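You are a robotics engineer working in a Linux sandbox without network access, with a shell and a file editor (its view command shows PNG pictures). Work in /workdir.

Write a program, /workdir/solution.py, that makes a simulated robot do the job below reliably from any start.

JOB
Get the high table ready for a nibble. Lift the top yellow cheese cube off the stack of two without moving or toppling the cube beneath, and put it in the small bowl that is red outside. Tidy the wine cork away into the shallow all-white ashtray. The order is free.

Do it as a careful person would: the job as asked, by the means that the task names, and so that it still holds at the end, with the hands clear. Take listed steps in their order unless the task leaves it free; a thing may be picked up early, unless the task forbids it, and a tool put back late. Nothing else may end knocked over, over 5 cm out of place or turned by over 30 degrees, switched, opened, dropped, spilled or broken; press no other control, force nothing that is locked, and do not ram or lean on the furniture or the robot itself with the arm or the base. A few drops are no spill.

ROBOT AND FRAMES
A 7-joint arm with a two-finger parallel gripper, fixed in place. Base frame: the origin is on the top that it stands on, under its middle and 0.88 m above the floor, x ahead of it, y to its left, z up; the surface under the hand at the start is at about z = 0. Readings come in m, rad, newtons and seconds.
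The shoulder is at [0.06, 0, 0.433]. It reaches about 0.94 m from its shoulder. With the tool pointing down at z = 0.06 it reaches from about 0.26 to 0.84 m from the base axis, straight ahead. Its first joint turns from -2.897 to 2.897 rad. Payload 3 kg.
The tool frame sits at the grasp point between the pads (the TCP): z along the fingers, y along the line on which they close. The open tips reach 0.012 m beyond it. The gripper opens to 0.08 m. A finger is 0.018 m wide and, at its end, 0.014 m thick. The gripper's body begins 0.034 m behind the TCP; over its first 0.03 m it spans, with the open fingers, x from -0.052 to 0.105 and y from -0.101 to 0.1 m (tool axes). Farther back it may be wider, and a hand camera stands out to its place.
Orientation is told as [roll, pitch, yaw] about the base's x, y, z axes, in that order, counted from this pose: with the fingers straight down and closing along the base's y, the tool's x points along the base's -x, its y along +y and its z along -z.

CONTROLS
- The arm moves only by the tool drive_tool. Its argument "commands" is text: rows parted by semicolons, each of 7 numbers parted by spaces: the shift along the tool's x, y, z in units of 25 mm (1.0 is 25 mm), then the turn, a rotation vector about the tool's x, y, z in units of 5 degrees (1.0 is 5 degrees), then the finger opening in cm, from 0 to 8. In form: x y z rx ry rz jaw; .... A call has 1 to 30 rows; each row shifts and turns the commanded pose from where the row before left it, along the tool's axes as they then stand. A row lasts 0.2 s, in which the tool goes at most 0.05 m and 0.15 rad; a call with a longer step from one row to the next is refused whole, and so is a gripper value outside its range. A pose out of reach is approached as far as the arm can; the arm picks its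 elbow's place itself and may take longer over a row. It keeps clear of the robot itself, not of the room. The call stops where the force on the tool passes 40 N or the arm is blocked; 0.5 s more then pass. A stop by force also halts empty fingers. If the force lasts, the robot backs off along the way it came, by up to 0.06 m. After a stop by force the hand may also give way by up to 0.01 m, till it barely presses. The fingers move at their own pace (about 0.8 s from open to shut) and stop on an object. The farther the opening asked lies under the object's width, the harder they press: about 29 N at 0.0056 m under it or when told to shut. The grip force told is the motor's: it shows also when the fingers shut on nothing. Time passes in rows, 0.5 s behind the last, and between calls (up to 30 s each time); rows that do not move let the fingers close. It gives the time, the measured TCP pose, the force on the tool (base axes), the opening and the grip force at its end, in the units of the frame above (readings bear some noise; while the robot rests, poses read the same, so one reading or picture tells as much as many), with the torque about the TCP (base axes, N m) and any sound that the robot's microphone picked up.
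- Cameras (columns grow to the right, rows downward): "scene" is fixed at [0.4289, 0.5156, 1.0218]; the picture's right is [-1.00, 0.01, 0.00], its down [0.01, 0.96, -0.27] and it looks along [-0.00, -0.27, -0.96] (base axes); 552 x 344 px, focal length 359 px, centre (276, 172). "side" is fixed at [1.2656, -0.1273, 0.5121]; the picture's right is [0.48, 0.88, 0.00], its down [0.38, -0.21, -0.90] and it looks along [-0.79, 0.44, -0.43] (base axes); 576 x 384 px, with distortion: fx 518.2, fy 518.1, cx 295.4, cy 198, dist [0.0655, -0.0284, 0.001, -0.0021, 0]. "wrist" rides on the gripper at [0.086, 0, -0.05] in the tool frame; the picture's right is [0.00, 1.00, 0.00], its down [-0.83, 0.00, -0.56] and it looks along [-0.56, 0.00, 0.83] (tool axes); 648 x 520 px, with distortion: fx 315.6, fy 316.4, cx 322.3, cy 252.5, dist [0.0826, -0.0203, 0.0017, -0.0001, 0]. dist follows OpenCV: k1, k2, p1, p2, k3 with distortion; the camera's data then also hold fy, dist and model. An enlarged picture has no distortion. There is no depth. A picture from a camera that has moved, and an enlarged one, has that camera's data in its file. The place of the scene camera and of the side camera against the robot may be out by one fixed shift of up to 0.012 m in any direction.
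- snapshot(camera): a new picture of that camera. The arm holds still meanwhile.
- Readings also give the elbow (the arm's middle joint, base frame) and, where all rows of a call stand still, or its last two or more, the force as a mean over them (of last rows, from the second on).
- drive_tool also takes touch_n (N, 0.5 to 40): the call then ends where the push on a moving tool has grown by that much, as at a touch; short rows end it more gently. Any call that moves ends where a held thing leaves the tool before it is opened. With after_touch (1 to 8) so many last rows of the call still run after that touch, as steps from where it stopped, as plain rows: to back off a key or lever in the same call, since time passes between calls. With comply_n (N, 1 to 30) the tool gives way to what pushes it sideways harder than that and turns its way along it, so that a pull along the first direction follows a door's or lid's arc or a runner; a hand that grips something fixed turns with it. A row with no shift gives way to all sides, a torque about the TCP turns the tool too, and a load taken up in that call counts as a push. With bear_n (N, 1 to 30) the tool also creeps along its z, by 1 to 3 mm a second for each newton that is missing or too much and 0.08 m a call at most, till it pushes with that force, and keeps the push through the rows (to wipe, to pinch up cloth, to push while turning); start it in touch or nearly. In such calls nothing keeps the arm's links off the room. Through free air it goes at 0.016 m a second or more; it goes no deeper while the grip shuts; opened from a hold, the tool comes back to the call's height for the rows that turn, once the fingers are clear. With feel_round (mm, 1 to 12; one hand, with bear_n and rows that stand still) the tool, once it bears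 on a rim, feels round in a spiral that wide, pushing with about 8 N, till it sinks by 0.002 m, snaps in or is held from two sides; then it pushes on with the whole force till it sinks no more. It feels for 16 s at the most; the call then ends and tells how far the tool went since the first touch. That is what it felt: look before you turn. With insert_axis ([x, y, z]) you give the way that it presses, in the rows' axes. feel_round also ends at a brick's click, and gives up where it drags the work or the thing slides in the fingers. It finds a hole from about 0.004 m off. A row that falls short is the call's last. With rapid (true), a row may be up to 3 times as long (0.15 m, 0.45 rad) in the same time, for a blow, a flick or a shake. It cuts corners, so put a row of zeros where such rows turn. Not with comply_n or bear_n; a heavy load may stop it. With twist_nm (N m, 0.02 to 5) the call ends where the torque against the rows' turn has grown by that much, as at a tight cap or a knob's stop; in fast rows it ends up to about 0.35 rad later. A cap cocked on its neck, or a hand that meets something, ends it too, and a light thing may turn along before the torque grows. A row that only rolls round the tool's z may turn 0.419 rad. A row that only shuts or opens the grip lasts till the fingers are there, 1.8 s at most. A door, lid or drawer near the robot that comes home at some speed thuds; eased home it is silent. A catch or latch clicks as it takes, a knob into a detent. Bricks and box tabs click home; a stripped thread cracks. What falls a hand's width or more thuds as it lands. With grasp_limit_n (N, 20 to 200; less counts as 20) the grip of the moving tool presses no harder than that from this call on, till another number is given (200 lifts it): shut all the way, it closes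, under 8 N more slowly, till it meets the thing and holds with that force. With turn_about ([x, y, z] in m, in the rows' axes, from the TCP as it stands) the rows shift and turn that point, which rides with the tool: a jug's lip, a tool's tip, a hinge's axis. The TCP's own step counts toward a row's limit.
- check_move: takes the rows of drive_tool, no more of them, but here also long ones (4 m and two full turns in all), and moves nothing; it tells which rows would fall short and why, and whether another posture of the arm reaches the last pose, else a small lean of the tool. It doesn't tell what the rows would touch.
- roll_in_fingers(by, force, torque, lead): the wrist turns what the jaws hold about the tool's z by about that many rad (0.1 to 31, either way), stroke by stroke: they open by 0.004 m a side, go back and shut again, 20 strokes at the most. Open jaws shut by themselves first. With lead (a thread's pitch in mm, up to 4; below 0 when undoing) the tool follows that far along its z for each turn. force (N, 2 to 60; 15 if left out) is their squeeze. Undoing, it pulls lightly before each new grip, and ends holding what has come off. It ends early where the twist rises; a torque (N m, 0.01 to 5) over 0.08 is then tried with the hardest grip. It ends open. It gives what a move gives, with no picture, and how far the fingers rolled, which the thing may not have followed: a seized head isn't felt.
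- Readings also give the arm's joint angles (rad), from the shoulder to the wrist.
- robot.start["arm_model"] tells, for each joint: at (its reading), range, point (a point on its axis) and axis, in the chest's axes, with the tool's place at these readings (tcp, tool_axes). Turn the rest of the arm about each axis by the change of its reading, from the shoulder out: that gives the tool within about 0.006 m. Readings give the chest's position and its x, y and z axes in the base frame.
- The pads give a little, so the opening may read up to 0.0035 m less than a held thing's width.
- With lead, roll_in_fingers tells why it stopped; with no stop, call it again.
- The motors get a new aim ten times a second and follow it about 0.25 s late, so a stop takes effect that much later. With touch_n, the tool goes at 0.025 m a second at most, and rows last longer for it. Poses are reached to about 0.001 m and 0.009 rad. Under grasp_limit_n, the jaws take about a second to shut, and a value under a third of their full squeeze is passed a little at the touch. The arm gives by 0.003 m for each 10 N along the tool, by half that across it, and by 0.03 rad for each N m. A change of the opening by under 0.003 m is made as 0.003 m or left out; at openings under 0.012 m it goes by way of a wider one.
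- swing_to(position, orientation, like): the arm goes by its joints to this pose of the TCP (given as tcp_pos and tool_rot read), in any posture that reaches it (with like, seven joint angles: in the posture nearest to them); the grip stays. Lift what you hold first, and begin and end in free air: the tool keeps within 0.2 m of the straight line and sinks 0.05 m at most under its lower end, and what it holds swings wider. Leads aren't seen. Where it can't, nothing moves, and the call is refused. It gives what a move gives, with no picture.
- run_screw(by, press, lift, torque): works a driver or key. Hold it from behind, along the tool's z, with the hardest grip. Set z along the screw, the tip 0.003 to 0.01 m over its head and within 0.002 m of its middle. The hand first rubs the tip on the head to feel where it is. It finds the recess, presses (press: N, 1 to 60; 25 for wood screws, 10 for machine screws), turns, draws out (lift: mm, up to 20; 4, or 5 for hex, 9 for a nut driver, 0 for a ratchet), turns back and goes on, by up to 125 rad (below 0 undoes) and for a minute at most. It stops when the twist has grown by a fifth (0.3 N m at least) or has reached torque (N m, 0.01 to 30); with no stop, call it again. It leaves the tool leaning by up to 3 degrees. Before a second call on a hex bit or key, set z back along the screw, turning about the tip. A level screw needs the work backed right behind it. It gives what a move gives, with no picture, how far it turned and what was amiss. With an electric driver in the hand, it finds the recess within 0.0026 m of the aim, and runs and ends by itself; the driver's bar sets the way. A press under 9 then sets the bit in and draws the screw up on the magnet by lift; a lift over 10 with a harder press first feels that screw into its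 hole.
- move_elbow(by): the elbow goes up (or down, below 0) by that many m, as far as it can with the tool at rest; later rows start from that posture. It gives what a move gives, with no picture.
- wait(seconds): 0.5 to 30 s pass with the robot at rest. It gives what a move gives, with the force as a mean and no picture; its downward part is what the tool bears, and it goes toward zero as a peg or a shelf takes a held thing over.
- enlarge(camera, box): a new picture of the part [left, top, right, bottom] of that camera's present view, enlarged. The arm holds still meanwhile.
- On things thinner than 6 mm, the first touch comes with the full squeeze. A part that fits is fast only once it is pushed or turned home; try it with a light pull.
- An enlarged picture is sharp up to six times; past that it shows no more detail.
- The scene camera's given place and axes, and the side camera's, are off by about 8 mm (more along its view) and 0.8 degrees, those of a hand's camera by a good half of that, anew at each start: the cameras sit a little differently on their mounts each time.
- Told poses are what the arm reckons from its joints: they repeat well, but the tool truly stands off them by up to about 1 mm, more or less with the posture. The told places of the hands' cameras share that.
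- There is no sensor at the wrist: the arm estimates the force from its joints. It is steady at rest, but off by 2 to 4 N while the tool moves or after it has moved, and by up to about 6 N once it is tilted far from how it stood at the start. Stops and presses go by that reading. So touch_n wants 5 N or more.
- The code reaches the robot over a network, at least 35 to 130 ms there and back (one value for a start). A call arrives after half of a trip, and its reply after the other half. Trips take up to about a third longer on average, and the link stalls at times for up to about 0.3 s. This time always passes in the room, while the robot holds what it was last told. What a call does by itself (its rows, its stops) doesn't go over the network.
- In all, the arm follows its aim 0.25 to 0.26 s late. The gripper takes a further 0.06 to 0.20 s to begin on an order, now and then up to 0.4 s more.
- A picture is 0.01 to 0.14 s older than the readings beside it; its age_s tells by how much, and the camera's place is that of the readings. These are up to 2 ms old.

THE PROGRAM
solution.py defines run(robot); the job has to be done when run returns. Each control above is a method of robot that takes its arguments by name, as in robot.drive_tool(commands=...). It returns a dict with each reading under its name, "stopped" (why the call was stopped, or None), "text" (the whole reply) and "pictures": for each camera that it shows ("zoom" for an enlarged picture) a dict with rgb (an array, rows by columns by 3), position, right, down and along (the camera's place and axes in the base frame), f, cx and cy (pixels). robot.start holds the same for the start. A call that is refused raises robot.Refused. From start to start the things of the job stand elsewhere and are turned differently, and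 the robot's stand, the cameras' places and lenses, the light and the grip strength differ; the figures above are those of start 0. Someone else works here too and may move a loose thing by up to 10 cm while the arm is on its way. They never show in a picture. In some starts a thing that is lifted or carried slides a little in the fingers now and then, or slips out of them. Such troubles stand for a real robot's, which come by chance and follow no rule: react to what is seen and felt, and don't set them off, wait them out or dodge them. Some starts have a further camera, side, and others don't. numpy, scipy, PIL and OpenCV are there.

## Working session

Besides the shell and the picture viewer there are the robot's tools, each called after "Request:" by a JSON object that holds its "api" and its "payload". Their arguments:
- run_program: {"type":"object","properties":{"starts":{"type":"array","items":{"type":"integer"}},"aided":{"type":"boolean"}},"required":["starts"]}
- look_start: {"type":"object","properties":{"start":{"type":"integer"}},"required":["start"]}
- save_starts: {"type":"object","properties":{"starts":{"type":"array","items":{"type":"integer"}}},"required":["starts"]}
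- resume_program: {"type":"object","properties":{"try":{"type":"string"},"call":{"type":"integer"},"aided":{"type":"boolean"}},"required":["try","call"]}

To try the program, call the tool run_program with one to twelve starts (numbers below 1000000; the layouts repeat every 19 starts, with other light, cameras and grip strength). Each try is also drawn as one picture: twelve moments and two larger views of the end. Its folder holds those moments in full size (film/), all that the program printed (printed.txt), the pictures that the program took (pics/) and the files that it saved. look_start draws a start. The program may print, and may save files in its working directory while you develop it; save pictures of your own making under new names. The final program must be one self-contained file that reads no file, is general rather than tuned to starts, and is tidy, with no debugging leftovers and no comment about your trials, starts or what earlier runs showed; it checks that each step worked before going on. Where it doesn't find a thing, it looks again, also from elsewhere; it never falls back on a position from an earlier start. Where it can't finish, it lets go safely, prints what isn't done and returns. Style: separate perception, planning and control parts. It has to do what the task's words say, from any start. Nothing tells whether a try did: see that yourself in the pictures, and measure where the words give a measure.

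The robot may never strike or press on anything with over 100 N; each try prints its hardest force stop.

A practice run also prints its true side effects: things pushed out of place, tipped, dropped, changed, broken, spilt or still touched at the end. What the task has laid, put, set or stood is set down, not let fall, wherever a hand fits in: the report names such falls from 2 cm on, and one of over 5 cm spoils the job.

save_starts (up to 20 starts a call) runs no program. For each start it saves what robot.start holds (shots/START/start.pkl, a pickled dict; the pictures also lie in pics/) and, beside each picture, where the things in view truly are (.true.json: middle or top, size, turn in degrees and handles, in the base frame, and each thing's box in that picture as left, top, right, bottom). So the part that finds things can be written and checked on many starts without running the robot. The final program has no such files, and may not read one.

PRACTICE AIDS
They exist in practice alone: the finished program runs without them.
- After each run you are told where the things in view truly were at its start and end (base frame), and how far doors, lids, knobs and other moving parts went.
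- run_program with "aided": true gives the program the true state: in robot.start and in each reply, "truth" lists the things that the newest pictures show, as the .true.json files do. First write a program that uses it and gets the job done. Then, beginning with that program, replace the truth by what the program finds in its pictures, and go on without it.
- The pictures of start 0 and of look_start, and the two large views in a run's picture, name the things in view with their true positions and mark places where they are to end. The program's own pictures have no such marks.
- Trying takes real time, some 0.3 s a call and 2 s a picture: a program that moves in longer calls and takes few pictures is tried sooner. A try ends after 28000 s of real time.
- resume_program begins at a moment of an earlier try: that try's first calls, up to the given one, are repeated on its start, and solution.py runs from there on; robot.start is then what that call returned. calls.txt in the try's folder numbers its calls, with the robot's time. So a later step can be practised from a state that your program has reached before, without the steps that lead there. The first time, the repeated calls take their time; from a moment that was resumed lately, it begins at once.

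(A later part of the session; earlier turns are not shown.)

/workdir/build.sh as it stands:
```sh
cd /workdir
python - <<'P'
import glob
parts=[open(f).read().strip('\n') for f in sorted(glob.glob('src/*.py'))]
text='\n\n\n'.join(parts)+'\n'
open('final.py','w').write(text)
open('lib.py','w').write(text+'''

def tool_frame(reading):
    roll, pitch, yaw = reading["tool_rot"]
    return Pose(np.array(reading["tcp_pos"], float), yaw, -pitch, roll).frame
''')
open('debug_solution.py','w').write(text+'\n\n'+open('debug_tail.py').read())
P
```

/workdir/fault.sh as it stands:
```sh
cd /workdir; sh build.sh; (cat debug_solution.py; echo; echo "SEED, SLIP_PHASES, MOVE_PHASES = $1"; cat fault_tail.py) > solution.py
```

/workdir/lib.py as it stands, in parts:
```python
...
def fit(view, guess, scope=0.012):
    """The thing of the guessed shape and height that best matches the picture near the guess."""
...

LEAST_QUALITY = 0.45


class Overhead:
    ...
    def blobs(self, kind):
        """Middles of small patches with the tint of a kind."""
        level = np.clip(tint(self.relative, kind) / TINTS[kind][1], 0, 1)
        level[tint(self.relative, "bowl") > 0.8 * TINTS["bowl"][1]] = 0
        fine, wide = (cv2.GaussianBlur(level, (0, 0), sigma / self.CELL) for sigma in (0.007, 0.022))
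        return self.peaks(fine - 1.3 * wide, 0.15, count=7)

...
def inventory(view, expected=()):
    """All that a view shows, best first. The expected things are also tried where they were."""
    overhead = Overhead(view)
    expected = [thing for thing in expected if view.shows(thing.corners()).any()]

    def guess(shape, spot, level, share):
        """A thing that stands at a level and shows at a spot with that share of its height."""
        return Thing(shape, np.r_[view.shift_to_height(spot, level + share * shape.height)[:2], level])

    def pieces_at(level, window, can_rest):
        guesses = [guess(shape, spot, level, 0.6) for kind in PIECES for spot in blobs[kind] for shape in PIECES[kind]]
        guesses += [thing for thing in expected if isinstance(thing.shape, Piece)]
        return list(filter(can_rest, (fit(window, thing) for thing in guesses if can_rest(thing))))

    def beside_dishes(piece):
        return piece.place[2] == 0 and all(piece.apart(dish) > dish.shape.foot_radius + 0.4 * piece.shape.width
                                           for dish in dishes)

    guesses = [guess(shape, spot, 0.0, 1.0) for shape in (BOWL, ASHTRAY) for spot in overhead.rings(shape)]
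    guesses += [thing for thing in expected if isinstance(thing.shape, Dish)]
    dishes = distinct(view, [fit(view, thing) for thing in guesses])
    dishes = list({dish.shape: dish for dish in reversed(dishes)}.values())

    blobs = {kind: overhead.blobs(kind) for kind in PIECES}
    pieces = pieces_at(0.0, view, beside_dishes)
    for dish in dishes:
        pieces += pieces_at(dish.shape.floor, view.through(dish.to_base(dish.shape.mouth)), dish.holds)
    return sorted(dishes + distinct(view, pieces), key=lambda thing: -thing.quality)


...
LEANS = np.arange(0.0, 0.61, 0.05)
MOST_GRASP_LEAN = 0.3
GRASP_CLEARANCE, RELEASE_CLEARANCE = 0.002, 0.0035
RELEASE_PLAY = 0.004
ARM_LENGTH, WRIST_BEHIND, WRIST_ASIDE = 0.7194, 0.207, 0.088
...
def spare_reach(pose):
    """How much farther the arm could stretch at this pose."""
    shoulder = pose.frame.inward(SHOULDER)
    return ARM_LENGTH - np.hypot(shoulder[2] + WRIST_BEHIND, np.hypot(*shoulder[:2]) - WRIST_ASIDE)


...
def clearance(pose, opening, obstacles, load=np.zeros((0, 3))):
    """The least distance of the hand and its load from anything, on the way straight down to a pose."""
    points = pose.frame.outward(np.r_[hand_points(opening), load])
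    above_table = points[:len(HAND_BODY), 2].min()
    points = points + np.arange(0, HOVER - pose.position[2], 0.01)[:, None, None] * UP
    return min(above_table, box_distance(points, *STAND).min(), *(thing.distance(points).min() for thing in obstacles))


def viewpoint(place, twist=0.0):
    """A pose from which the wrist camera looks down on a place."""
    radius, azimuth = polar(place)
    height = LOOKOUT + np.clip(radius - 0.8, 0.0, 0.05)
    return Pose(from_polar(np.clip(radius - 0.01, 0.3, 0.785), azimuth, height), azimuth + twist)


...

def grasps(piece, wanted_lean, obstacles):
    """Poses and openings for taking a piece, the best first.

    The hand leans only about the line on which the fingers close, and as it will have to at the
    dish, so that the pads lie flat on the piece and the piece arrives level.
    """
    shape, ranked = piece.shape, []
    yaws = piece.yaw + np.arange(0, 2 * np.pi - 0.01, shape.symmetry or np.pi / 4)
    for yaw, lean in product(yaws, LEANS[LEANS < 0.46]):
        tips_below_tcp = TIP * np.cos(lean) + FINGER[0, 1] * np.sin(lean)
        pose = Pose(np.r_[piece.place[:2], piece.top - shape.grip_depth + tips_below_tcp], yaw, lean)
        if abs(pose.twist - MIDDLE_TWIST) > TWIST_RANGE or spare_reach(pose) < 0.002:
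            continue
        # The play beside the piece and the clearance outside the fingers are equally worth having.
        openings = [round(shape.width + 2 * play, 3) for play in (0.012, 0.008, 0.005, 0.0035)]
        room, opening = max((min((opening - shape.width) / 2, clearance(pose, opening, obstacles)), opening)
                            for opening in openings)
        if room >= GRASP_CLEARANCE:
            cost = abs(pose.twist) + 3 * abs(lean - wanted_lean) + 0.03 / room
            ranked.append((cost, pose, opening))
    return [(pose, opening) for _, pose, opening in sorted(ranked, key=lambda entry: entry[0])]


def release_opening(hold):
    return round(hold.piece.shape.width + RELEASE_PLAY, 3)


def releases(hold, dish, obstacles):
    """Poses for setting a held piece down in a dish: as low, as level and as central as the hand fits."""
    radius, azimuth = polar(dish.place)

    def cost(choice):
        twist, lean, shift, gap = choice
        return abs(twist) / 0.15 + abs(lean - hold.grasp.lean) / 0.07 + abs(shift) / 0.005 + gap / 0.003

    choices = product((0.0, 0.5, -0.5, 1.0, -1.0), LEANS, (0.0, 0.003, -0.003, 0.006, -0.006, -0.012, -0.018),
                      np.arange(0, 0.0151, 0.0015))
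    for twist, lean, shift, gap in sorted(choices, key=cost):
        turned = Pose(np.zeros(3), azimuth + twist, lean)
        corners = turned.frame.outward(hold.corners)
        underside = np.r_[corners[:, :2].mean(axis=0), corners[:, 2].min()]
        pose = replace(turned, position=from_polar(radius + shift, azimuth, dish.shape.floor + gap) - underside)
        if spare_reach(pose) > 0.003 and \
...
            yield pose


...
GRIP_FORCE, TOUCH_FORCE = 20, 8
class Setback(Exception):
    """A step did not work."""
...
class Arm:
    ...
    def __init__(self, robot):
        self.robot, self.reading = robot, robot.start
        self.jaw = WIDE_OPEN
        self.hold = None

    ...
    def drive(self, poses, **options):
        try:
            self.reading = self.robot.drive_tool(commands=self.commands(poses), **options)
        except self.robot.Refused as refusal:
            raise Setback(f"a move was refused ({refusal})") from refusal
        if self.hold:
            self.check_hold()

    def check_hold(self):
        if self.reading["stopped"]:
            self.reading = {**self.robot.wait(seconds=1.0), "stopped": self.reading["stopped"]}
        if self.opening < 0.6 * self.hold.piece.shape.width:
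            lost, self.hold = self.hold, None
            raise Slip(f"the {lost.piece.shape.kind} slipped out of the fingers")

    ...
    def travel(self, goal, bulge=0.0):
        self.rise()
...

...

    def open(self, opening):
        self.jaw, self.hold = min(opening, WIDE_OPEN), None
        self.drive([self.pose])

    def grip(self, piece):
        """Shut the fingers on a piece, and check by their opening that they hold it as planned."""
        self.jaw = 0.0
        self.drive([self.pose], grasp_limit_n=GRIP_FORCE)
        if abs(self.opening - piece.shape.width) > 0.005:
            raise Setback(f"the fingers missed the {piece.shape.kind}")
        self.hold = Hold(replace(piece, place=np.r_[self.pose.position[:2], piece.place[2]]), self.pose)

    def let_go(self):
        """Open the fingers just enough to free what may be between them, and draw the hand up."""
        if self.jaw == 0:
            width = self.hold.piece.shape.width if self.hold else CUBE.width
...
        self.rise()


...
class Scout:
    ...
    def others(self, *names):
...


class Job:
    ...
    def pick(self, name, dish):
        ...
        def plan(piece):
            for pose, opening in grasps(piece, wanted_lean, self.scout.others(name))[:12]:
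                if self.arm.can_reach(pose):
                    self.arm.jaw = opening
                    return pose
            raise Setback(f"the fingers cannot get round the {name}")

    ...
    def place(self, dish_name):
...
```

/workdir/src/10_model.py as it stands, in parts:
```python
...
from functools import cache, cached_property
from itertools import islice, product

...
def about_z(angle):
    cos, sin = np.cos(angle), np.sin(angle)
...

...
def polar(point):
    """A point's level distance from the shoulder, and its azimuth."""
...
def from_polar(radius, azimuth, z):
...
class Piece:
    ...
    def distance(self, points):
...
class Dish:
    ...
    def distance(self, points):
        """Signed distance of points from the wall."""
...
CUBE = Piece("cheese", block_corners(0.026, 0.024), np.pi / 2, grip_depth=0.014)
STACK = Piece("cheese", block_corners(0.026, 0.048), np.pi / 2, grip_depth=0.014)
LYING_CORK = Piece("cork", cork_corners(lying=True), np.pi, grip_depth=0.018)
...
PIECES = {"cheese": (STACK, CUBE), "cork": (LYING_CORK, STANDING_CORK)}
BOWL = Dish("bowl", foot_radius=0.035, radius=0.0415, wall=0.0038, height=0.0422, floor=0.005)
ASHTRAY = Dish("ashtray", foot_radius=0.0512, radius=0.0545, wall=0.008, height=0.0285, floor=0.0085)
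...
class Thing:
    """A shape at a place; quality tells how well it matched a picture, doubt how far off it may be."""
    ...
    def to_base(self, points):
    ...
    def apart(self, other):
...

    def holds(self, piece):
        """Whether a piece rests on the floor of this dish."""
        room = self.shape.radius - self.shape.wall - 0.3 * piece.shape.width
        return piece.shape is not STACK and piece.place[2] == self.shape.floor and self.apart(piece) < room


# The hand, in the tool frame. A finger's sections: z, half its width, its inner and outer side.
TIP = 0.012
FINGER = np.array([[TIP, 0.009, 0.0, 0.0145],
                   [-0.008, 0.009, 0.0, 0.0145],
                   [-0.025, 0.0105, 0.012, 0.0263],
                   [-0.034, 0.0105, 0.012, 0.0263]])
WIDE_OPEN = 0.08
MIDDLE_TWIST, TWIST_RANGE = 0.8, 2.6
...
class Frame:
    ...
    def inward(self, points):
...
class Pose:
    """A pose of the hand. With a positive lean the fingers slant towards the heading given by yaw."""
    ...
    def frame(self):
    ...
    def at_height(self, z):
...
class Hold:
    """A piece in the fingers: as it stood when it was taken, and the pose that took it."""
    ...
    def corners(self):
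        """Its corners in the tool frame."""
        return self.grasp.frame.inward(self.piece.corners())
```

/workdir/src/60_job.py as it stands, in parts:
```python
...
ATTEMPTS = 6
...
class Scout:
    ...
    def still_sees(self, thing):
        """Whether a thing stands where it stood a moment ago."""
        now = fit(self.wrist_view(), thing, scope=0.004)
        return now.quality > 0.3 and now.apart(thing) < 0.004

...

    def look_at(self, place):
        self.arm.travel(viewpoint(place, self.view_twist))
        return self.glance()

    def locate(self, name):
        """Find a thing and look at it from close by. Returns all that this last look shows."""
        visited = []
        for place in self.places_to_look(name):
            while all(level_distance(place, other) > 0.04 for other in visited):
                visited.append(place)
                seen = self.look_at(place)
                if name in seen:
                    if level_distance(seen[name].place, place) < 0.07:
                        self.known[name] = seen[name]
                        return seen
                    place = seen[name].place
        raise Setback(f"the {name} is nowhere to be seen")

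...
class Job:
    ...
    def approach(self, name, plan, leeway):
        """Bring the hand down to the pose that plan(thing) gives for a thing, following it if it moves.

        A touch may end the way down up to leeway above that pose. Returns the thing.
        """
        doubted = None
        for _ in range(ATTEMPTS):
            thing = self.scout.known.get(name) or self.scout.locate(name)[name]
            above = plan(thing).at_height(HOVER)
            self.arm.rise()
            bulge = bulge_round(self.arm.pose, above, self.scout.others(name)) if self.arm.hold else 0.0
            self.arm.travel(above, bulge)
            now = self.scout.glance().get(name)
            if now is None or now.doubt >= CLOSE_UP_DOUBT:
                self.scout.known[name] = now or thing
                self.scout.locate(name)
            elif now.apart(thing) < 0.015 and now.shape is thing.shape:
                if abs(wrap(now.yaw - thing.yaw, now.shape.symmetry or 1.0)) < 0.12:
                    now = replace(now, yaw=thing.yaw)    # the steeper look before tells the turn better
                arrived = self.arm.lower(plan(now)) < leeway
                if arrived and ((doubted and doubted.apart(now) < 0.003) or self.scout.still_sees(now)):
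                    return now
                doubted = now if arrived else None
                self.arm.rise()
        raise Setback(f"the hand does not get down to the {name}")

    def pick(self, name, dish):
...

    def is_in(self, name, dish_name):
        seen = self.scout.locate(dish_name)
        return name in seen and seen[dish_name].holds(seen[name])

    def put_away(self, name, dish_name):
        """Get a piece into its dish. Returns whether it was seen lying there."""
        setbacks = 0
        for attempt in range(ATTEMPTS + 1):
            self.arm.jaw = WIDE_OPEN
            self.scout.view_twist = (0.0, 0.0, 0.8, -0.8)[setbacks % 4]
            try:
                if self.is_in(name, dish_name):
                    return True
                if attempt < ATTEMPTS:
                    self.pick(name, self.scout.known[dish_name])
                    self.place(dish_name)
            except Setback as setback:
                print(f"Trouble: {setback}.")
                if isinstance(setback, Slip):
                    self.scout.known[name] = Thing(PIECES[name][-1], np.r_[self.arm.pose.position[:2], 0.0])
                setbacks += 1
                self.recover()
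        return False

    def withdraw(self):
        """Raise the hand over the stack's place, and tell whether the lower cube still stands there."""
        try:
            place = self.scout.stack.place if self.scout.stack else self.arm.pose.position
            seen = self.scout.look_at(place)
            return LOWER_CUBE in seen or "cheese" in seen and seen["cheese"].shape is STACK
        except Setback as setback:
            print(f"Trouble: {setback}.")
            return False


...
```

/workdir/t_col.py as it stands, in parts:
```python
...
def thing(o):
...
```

```bash
cd /workdir && python - <<'E'
p='src/10_model.py'; s=open(p).read()
a=s.index('    def holds(self'); b=s.index('# The hand, in the tool frame')
s=s[:a]+'''    def holds(self, piece):
        """Whether a piece rests on the floor of this dish, wholly within its wall."""
        farthest = np.linalg.norm((piece.corners() - self.place)[:, :2], axis=1).max()
        return piece.place[2] == self.shape.floor and farthest < self.shape.radius - self.shape.wall + 0.003

    def props(self, piece):
        """Whether a piece lies on the rim of this dish."""
        return piece.place[2] == self.shape.height and -0.022 < self.apart(piece) - self.shape.radius < 0.003


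'''+s[b:]
s=s.replace('''        """Its corners in the tool frame."""
        return self.grasp.frame.inward(self.piece.corners())
''','''        """Its corners in the tool frame, once the fingers have centred it."""
        corners = self.grasp.frame.inward(self.piece.corners())
        return corners - [0.0, corners[:, 1].mean(), 0.0]

    @property
    def width(self):
        return round(float(np.ptp(self.corners[:, 1])), 3)
''')
open(p,'w').write(s)

p='src/30_detect.py'; s=open(p).read()
a=s.index('    def pieces_at'); b=s.index('    def beside_dishes')
s=s[:a]+'''    def pieces_at(level, window, can_rest, dish=None):
        guesses = [guess(shape, spot, level, 0.6) for kind in PIECES for spot in blobs[kind] for shape in PIECES[kind]]
        guesses += [thing for thing in expected if isinstance(thing.shape, Piece) and thing.place[2] == level]
        if dish:
            guesses = [thing for thing in guesses if thing.shape is not STACK and thing.apart(dish) < 0.06]
        return list(filter(can_rest, (fit(window, thing) for thing in guesses)))

'''+s[b:]
s=s.replace('''dish.to_base(dish.shape.mouth)), dish.holds)
''','''dish.to_base(dish.shape.mouth)), dish.holds, dish)
        on_rim = pieces_at(dish.shape.height, view, dish.props, dish)
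        pieces += [replace(piece, quality=RIM_ODDS * piece.quality) for piece in on_rim]
''')
s=s.replace("LEAST_QUALITY = 0.45\n","LEAST_QUALITY = 0.45\nRIM_ODDS = 0.75         # a piece is seldom on a rim, so that reading of a picture counts for less\n")
open(p,'w').write(s)

p='src/40_plan.py'; s=open(p).read()
a=s.index('def grasps('); b=s.index('def releases(')
s=s[:a]+'''def best_opening(hold, obstacles):
    """The room round the fingers on their way down to a grasp, and the opening that leaves the most."""
    best = (-np.inf, None)
    for play in (0.012, 0.008, 0.005, 0.003):
        if play > best[0]:
            opening = round(hold.width + 2 * play, 3)
            best = max(best, (min(play, clearance(hold.grasp, opening, obstacles)), opening))
    return best


def grasps(piece, wanted_lean, obstacles):
    """Poses and openings for taking a piece: those with much room first, and of these the simplest.

    The hand leans only about the line on which the fingers close, and as it will have to at the
    dish, so that the pads lie flat on the piece and the piece arrives level.
    """
    shape, choices = piece.shape, []
    yaws = piece.yaw + np.arange(0, 2 * np.pi - 0.01, np.pi / 2 if shape.symmetry else np.pi / 4)
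    for yaw, lean, share in product(yaws, LEANS[LEANS < 0.46], (0.0, 0.2, -0.2, 0.35, -0.35)):
        heading = about_z(yaw)[:, 0]
        shift = share * np.ptp(piece.corners() @ heading)
        tips_below_tcp = TIP * np.cos(lean) + FINGER[0, 1] * np.sin(lean)
        z = piece.top - shape.grip_depth + tips_below_tcp
        pose = Pose(piece.place + shift * heading, yaw, lean).at_height(z)
        if abs(pose.twist - MIDDLE_TWIST) < TWIST_RANGE and spare_reach(pose) > 0.002:
            choices.append((abs(pose.twist) + 3 * abs(lean - wanted_lean) + 10 * abs(share), Hold(piece, pose)))
    choices = [hold for _, hold in sorted(choices, key=lambda choice: choice[0])]
    room_of = cache(lambda hold: best_opening(hold, obstacles))
    for most, least in pairwise((np.inf, *GRASP_ROOMS)):
        for hold in choices:
            room, opening = room_of(hold)
            if least <= room < most:
                yield hold.grasp, opening


'''+s[b:]
s=s.replace("GRASP_CLEARANCE, RELEASE_CLEARANCE = 0.002, 0.0035\n","GRASP_ROOMS = (0.007, 0.004, 0.002, 0.0)\nRELEASE_ROOM = 0.0035\n")
s=s.replace('''        if spare_reach(pose) > 0.003 and \\
                clearance(pose, release_opening(hold), obstacles, hold.corners) >= RELEASE_CLEARANCE:
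''','''        if spare_reach(pose) > 0.003 and clearance(pose, opening, obstacles, hold.corners) >= RELEASE_ROOM:
''').replace('''    radius, azimuth = polar(dish.place)

    def cost''','''    radius, azimuth = polar(dish.place)
    opening = hold.width + RELEASE_PLAY

    def cost''')
open(p,'w').write(s)
p='src/10_model.py'; s=open(p).read()
s=s.replace("islice, product","islice, pairwise, product"); open(p,'w').write(s)

p='src/50_control.py'; s=open(p).read()
s=s.replace("0.6 * self.hold.piece.shape.width","0.6 * self.hold.width")
s=s.replace('''        self.jaw = 0.0
        self.drive([self.pose], grasp_limit_n=GRIP_FORCE)
        if abs(self.opening - piece.shape.width) > 0.005:
            raise Setback(f"the fingers missed the {piece.shape.kind}")
        self.hold = Hold(replace(piece, place=np.r_[self.pose.position[:2], piece.place[2]]), self.pose)
''','''        hold = Hold(piece, self.pose)
        self.jaw, self.free_opening = 0.0, hold.width + RELEASE_PLAY
        self.drive([self.pose], grasp_limit_n=GRIP_FORCE)
        if abs(self.opening - hold.width) > 0.005:
            raise Setback(f"the fingers missed the {piece.shape.kind}")
        self.hold = hold
''')
s=s.replace('''            width = self.hold.piece.shape.width if self.hold else CUBE.width
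            self.open(max(self.opening, width) + RELEASE_PLAY)
''','''            self.jaw, self.hold = max(self.free_opening, self.opening + RELEASE_PLAY), None
            self.drive([self.pose])
''')
a=s.index('    def open(self'); b=s.index('    def grip(self')
s=s[:a]+s[b:]
s=s.replace("        self.jaw = WIDE_OPEN\n        self.hold = None","        self.jaw = self.free_opening = WIDE_OPEN\n        self.hold = None")
open(p,'w').write(s)
p='src/60_job.py'; s=open(p).read()
s=s.replace("grasps(piece, wanted_lean, self.scout.others(name))[:12]","islice(grasps(piece, wanted_lean, self.scout.others(name)), 30)")
open(p,'w').write(s)
E
sh build.sh; python replay.py 011_start301 10 11;  python replay.py 011_start302 17;  python replay.py 011_start303 16; python t_inv.py | grep -e CUBE -e LY -e time | cut -c1-200; cat > t_grasp.py <<'E'
from lib import *
import time
rng=np.random.default_rng(0)
for dish in (BOWL,ASHTRAY,CUBE):
  for pc in (CUBE,LYING_CORK):
   for inside in (False,True)[:1+(dish is ASHTRAY and pc is CUBE or dish is BOWL and pc is LYING_CORK)]:
    d=Thing(dish,from_polar(.6,.6,0)); rooms=[]; T=0
    while len(rooms)<25:
        a=rng.uniform(0,6.28); r=rng.uniform(0,.03) if inside else dish.width/2+rng.uniform(.003,.03); p=Thing(pc,d.place+[r*np.cos(a),r*np.sin(a),dish.floor if inside else 0],rng.uniform(0,6))
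        c=p.corners(); c=(c[:,None]+c[None]).reshape(-1,3)/2
        if d.distance(c).min()<0 or inside and not d.holds(p): continue
        t=time.time(); g=next(grasps(p,0,[d]),None); T=max(T,time.time()-t)
        rooms.append(best_opening(Hold(p,g[0]),[d])[0] if g else -1)
    rooms=np.array(rooms); print(dish.kind,pc.kind,inside,'none',(rooms<0).sum(),'<2mm',((rooms>=0)&(rooms<.002)).sum(),'time',round(T,1))
E
python t_grasp.py
```

```text
10 BOWL[0.5684 0.4393 0.    ] y0 q0.99; ST[0.3079 0.4288 0.0085] y0 q0.89; CUBE[0.5684 0.44   0.005 ] y40 q0.86; ASH[0.3432 0.4428 0.    ] y0 q0.70
11 BOWL[0.5678 0.4394 0.    ] y-0 q1.00; CUBE[0.3666 0.2868 0.    ] y52 q1.00; ASH[0.3433 0.4414 0.    ] y-0 q0.78; CUBE[0.5685 0.4398 0.005 ] y42 q0.73; LY[0.3008 0.42   0.0285] y57 q0.73
17 LY[0.1805 0.4546 0.0085] y40 q0.81; ASH[0.2041 0.4439 0.    ] y0 q0.75
16 CUBE[0.3535 0.2256 0.    ] y43 q1.00; ASH[0.3398 0.3349 0.    ] y-0 q0.78; LY[0.3169 0.3385 0.0085] y78 q0.76
time [0.53 1.31]
STACK scene  {'STACK': 70, 'CUBE': 11} q [1. 1. 1.] err [13.32 34.2 ] 
CUBE  scene  {'CUBE': 16, None: 4, 'STACK': 2} q [0.99 0.99 1.  ] err [13.31 25.17] 
CUBE  near   {'CUBE': 22, None: 1} q [0.74 0.78 0.9 ] err [0.82 1.69] [(5, 'top_lift', None)]
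CUBE  mid    {'CUBE': 18} q [0.66 0.97 1.  ] err [1.4 2.3] 
CUBE  far    {None: 4, 'CUBE': 4} q [0.52 0.62 0.87] err [2.66 4.66] 
LY    scene  {'LY': 77, 'ST': 3, None: 12} q [0.8  0.94 1.  ] err [12.04 35.45] 
LY    near   {'LY': 47, None: 1} q [0.6  0.77 0.86] err [0.99 3.92] [(0, 'cork_pre', None)]
LY    mid    {'LY': 40, None: 1} q [0.65 0.67 0.86] err [1.7  4.14] 
LY    far    {'LY': 9} q [0.59 0.81 0.95] err [2.32 5.75] 
[(4, 'start', 'LY', 0.8, 0.013), (9, 'start', 'LY', 0.53, 0.06), (9, 'start', 'ST', 0.48, 0.059), (15, 'start', 'LY', 0.47, 0.037), (110, 'start', 'ASH', 0.46, 0.019), (114, 'start', 'LY', 0.53, 0.033
bowl cheese False none 0 <2mm 0 time 0.2
bowl cork False none 0 <2mm 1 time 0.4
bowl cork True none 25 <2mm 0 time 0.4
ashtray cheese False none 0 <2mm 0 time 0.3
ashtray cheese True none 0 <2mm 3 time 0.3
ashtray cork False none 0 <2mm 0 time 0.3
cheese cheese False none 0 <2mm 0 time 0.1
cheese cork False none 0 <2mm 0 time 0.1
```

```bash
cd /workdir && python - <<'E'
p='src/30_detect.py'; s=open(p).read()
s=s.replace('''        on_rim = pieces_at(dish.shape.height, view, dish.props, dish)
        pieces += [replace(piece, quality=RIM_ODDS * piece.quality) for piece in on_rim]
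''','''        for piece in pieces_at(dish.shape.height, view, dish.props, dish):
            # A piece is seldom on a rim: that reading counts for less till a second picture agrees.
            odds = 1.25 if any(piece.agrees_with(thing) for thing in expected) else 0.75
            pieces.append(replace(piece, quality=odds * piece.quality))
''')
s=s.replace("RIM_ODDS = 0.75         # a piece is seldom on a rim, so that reading of a picture counts for less\n","")
open(p,'w').write(s)
p='src/10_model.py'; s=open(p).read()
s=s.replace('''    def holds(self''','''    def agrees_with(self, other):
        return self.shape is other.shape and np.linalg.norm(self.place - other.place) < 0.005

    def holds(self''')
open(p,'w').write(s)
p='src/60_job.py'; s=open(p).read()
a=s.index('    def is_in('); b=s.index('    def put_away(')
s=s[:a]+'''    def is_in(self, name, dish_name):
        """Whether a piece lies in its dish. Near the wall, it takes two viewpoints to tell floor from rim."""
        seen = self.scout.locate(dish_name)
        dish, piece = seen[dish_name], seen.get(name)
        if piece is None or not dish.holds(piece):
            return False
        if piece.apart(dish) < 0.015:
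            return True
        again = self.scout.look_at(dish.place, 1.3 if self.scout.view_twist <= 0 else -0.6).get(name)
        return again is not None and again.agrees_with(piece)

'''+s[b:]
s=s.replace('''    def look_at(self, place):
        self.arm.travel(viewpoint(place, self.view_twist))''','''    def look_at(self, place, twist):
        self.arm.travel(viewpoint(place, twist))''')
s=s.replace("seen = self.look_at(place)","seen = self.look_at(place, self.view_twist)").replace("seen = self.scout.look_at(place)","seen = self.scout.look_at(place, 0.0)")
s=s.replace("((doubted and doubted.apart(now) < 0.003) or","((doubted and doubted.agrees_with(now)) or")
s=s.replace("return now.quality > 0.3 and now.apart(thing) < 0.004","return now.quality > 0.3 and now.agrees_with(thing)")
s=s.replace('''                if self.is_in(name, dish_name):
                    return True
                if attempt < ATTEMPTS:
                    self.pick(name, self.scout.known[dish_name])
''','''                seen = self.scout.locate(dish_name)
                if self.is_in(seen.get(name), seen[dish_name]):
                    return True
                if attempt < ATTEMPTS:
                    self.pick(name, seen[dish_name])
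''')
s=s.replace('''    def is_in(self, name, dish_name):''','''    def is_in(self, piece, dish):''').replace('''        seen = self.scout.locate(dish_name)
        dish, piece = seen[dish_name], seen.get(name)
''','').replace("else -0.6).get(name)","else -0.6).get(piece.shape.kind)")
open(p,'w').write(s)
E
sh fault.sh "0, [], ['early','late','late']"
```

```text
(no output)
```

Request:
{"api": "run_program", "payload": {"starts": [310,311,312,313,314,317], "aided": true}}

```text
start 310: the program ran to its end; ended at 114 s after 89 calls; force stops 0; side effects: none; picture: runs/012_start310/film.png
truly, at the start (base frame, m): hard cheese cube middle [0.397, 0.235, 0.036], turned 128.0 degrees; ramekin middle [0.547, 0.199, 0.021], turned 35.0 degrees; wine cork middle [0.275, 0.343, 0.01], turned 128.0 degrees; white ashtray middle [0.584, 0.607, 0.014], turned -154.0 degrees; hard cheese cube middle [0.397, 0.235, 0.012], turned 128.0 degrees
truly, at the end (base frame, m): hard cheese cube middle [0.548, 0.197, 0.017], turned 112.0 degrees; ramekin middle [0.547, 0.198, 0.021], turned 34.0 degrees; wine cork middle [0.583, 0.609, 0.018], turned 140.0 degrees; white ashtray middle [0.585, 0.612, 0.014], turned -156.0 degrees; hard cheese cube middle [0.397, 0.235, 0.012], turned 128.0 degrees
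truly, parts that move: far beige bar stool seat turns from 0 (shut) to 360 (open) degrees: 0 at the start, 0 to 0 on the way, 0 at the end; near beige bar stool seat turns from 0 (shut) to 360 (open) degrees: 0 at the start, 0 to 0 on the way, 0 at the end
FAULT early cheese [0.079 0.043]
FAULT late bowl [-0.001  0.039]
The cheese is in the bowl.
FAULT late cork [-0.047  0.011]
still_sees false cork
FAULT late ashtray [0.013 0.039]
still_sees false ashtray
The cork is in the ashtray.
pics 21 clock 114.4

start 311: the program ran to its end; ended at 100 s after 80 calls; force stops 0; side effects: none; picture: runs/012_start311/film.png
truly, at the start (base frame, m): hard cheese cube middle [0.425, 0.271, 0.036], turned 133.0 degrees; ramekin middle [0.537, 0.389, 0.021], turned 97.0 degrees; wine cork middle [0.295, 0.368, 0.01], turned 133.0 degrees; white ashtray middle [0.516, 0.591, 0.014], turned -41.0 degrees; hard cheese cube middle [0.425, 0.271, 0.012], turned 133.0 degrees
truly, at the end (base frame, m): hard cheese cube middle [0.537, 0.388, 0.017], turned 129.0 degrees; ramekin middle [0.537, 0.389, 0.021], turned 98.0 degrees; wine cork middle [0.515, 0.591, 0.018], turned 143.0 degrees; white ashtray middle [0.517, 0.594, 0.014], turned -43.0 degrees; hard cheese cube middle [0.425, 0.271, 0.012], turned 133.0 degrees
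truly, parts that move: near beige bar stool seat turns from 0 (shut) to 360 (open) degrees: 0 at the start, 0 to 0 on the way, 0 at the end; far beige bar stool seat turns from 0 (shut) to 360 (open) degrees: 0 at the start, 0 to 0 on the way, 0 at the end
FAULT early cheese [-0.006 -0.04 ]
FAULT late bowl [ 0.045 -0.008]
The cheese is in the bowl.
FAULT late cork [0.02  0.025]
still_sees false cork
FAULT late ashtray [-0.002  0.039]
The cork is in the ashtray.
pics 20 clock 100.2

start 312: the program ran to its end; ended at 122 s after 94 calls; force stops 0; side effects: none; picture: runs/012_start312/film.png
truly, at the start (base frame, m): hard cheese cube middle [0.343, 0.246, 0.036], turned 138.0 degrees; ramekin middle [0.599, 0.418, 0.021], turned 102.0 degrees; wine cork middle [0.204, 0.33, 0.01], turned 138.0 degrees; white ashtray middle [0.354, 0.6, 0.014], turned -166.0 degrees; hard cheese cube middle [0.343, 0.246, 0.012], turned 138.0 degrees
truly, at the end (base frame, m): hard cheese cube middle [0.599, 0.417, 0.017], turned 128.0 degrees; ramekin middle [0.599, 0.418, 0.021], turned 103.0 degrees; wine cork middle [0.356, 0.6, 0.018], turned 64.0 degrees; white ashtray middle [0.356, 0.601, 0.014], turned -166.0 degrees; hard cheese cube middle [0.343, 0.246, 0.012], turned 138.0 degrees
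truly, parts that move: near beige bar stool seat turns from 0 (shut) to 360 (open) degrees: 0 at the start, 0 to 0 on the way, 0 at the end; far beige bar stool seat turns from 0 (shut) to 360 (open) degrees: 0 at the start, 0 to 0 on the way, 0 at the end
FAULT early cheese [ 0.023 -0.079]
FAULT early bowl [ 0.047 -0.068]
Trouble: the cheese slipped out of the fingers.
The cheese is in the bowl.
FAULT late cork [-0.038  0.033]
still_sees false cork
FAULT late ashtray [-0.02  -0.014]
still_sees false ashtray
The cork is in the ashtray.
pics 27 clock 121.7

start 313: the program ran to its end; ended at 111 s after 80 calls; force stops 0; side effects: none; picture: runs/012_start313/film.png
truly, at the start (base frame, m): hard cheese cube middle [0.408, 0.278, 0.036], turned 138.0 degrees; ramekin middle [0.682, 0.549, 0.021], turned 112.0 degrees; wine cork middle [0.27, 0.363, 0.01], turned 138.0 degrees; white ashtray middle [0.465, 0.63, 0.014], turned -31.0 degrees; hard cheese cube middle [0.408, 0.278, 0.012], turned 138.0 degrees
truly, at the end (base frame, m): hard cheese cube middle [0.685, 0.558, 0.017], turned 132.0 degrees; ramekin middle [0.683, 0.557, 0.021], turned 114.0 degrees; wine cork middle [0.466, 0.631, 0.018], turned 147.0 degrees; white ashtray middle [0.466, 0.631, 0.014], turned -31.0 degrees; hard cheese cube middle [0.408, 0.278, 0.012], turned 138.0 degrees
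truly, parts that move: near beige bar stool seat turns from 0 (shut) to 360 (open) degrees: 0 at the start, 0 to 0 on the way, 0 at the end; far beige bar stool seat turns from 0 (shut) to 360 (open) degrees: 0 at the start, 0 to 0 on the way, 0 at the end
FAULT early cheese [-0.013  0.04 ]
FAULT late bowl [0.009 0.03 ]
The cheese is in the bowl.
FAULT late cork [-0.03  -0.051]
FAULT late ashtray [-0.041  0.027]
The cork is in the ashtray.
pics 19 clock 111.0

start 314: the program ran to its end; ended at 97 s after 78 calls; force stops 0; side effects: none; picture: runs/012_start314/film.png
truly, at the start (base frame, m): hard cheese cube middle [0.352, 0.256, 0.036], turned 140.0 degrees; ramekin middle [0.589, 0.228, 0.021], turned -170.0 degrees; wine cork middle [0.211, 0.336, 0.01], turned 140.0 degrees; white ashtray middle [0.412, 0.517, 0.014], turned 42.0 degrees; hard cheese cube middle [0.352, 0.256, 0.012], turned 140.0 degrees
truly, at the end (base frame, m): hard cheese cube middle [0.589, 0.229, 0.017], turned 113.0 degrees; ramekin middle [0.589, 0.228, 0.021], turned -170.0 degrees; wine cork middle [0.409, 0.512, 0.019], turned 146.0 degrees; white ashtray middle [0.412, 0.517, 0.014], turned 42.0 degrees; hard cheese cube middle [0.352, 0.256, 0.012], turned 140.0 degrees
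truly, parts that move: far beige bar stool seat turns from 0 (shut) to 360 (open) degrees: 0 at the start, 0 to 0 on the way, 0 at the end; near beige bar stool seat turns from 0 (shut) to 360 (open) degrees: 0 at the start, 0 to 0 on the way, 0 at the end
FAULT late cheese [0.026 0.008]
still_sees false cheese
FAULT late bowl [0.007 0.027]
The cheese is in the bowl.
FAULT late cork [ 0.011 -0.012]
still_sees false cork
FAULT early ashtray [-0.059  0.015]
The cork is in the ashtray.
pics 21 clock 96.7

start 317: the program ran to its end; ended at 91 s after 72 calls; force stops 0; side effects: none; picture: runs/012_start317/film.png
truly, at the start (base frame, m): hard cheese cube middle [0.337, 0.272, 0.036], turned 141.0 degrees; ramekin middle [0.377, 0.368, 0.021], turned -159.0 degrees; wine cork middle [0.194, 0.349, 0.01], turned 141.0 degrees; white ashtray middle [0.328, 0.533, 0.014], turned -110.0 degrees; hard cheese cube middle [0.337, 0.272, 0.012], turned 141.0 degrees
truly, at the end (base frame, m): hard cheese cube middle [0.376, 0.367, 0.017], turned 139.0 degrees; ramekin middle [0.377, 0.368, 0.021], turned -159.0 degrees; wine cork middle [0.328, 0.532, 0.018], turned 154.0 degrees; white ashtray middle [0.328, 0.535, 0.014], turned -110.0 degrees; hard cheese cube middle [0.337, 0.272, 0.012], turned 141.0 degrees
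truly, parts that move: far beige bar stool seat turns from 0 (shut) to 360 (open) degrees: 0 at the start, 0 to 0 on the way, 0 at the end; near beige bar stool seat turns from 0 (shut) to 360 (open) degrees: 0 at the start, 0 to 0 on the way, 0 at the end
FAULT early cheese [ 0.034 -0.007]
FAULT early bowl [0.004 0.061]
The cheese is in the bowl.
FAULT late cork [-0.017 -0.019]
FAULT late ashtray [-0.019  0.034]
The cork is in the ashtray.
pics 19 clock 91.2
```

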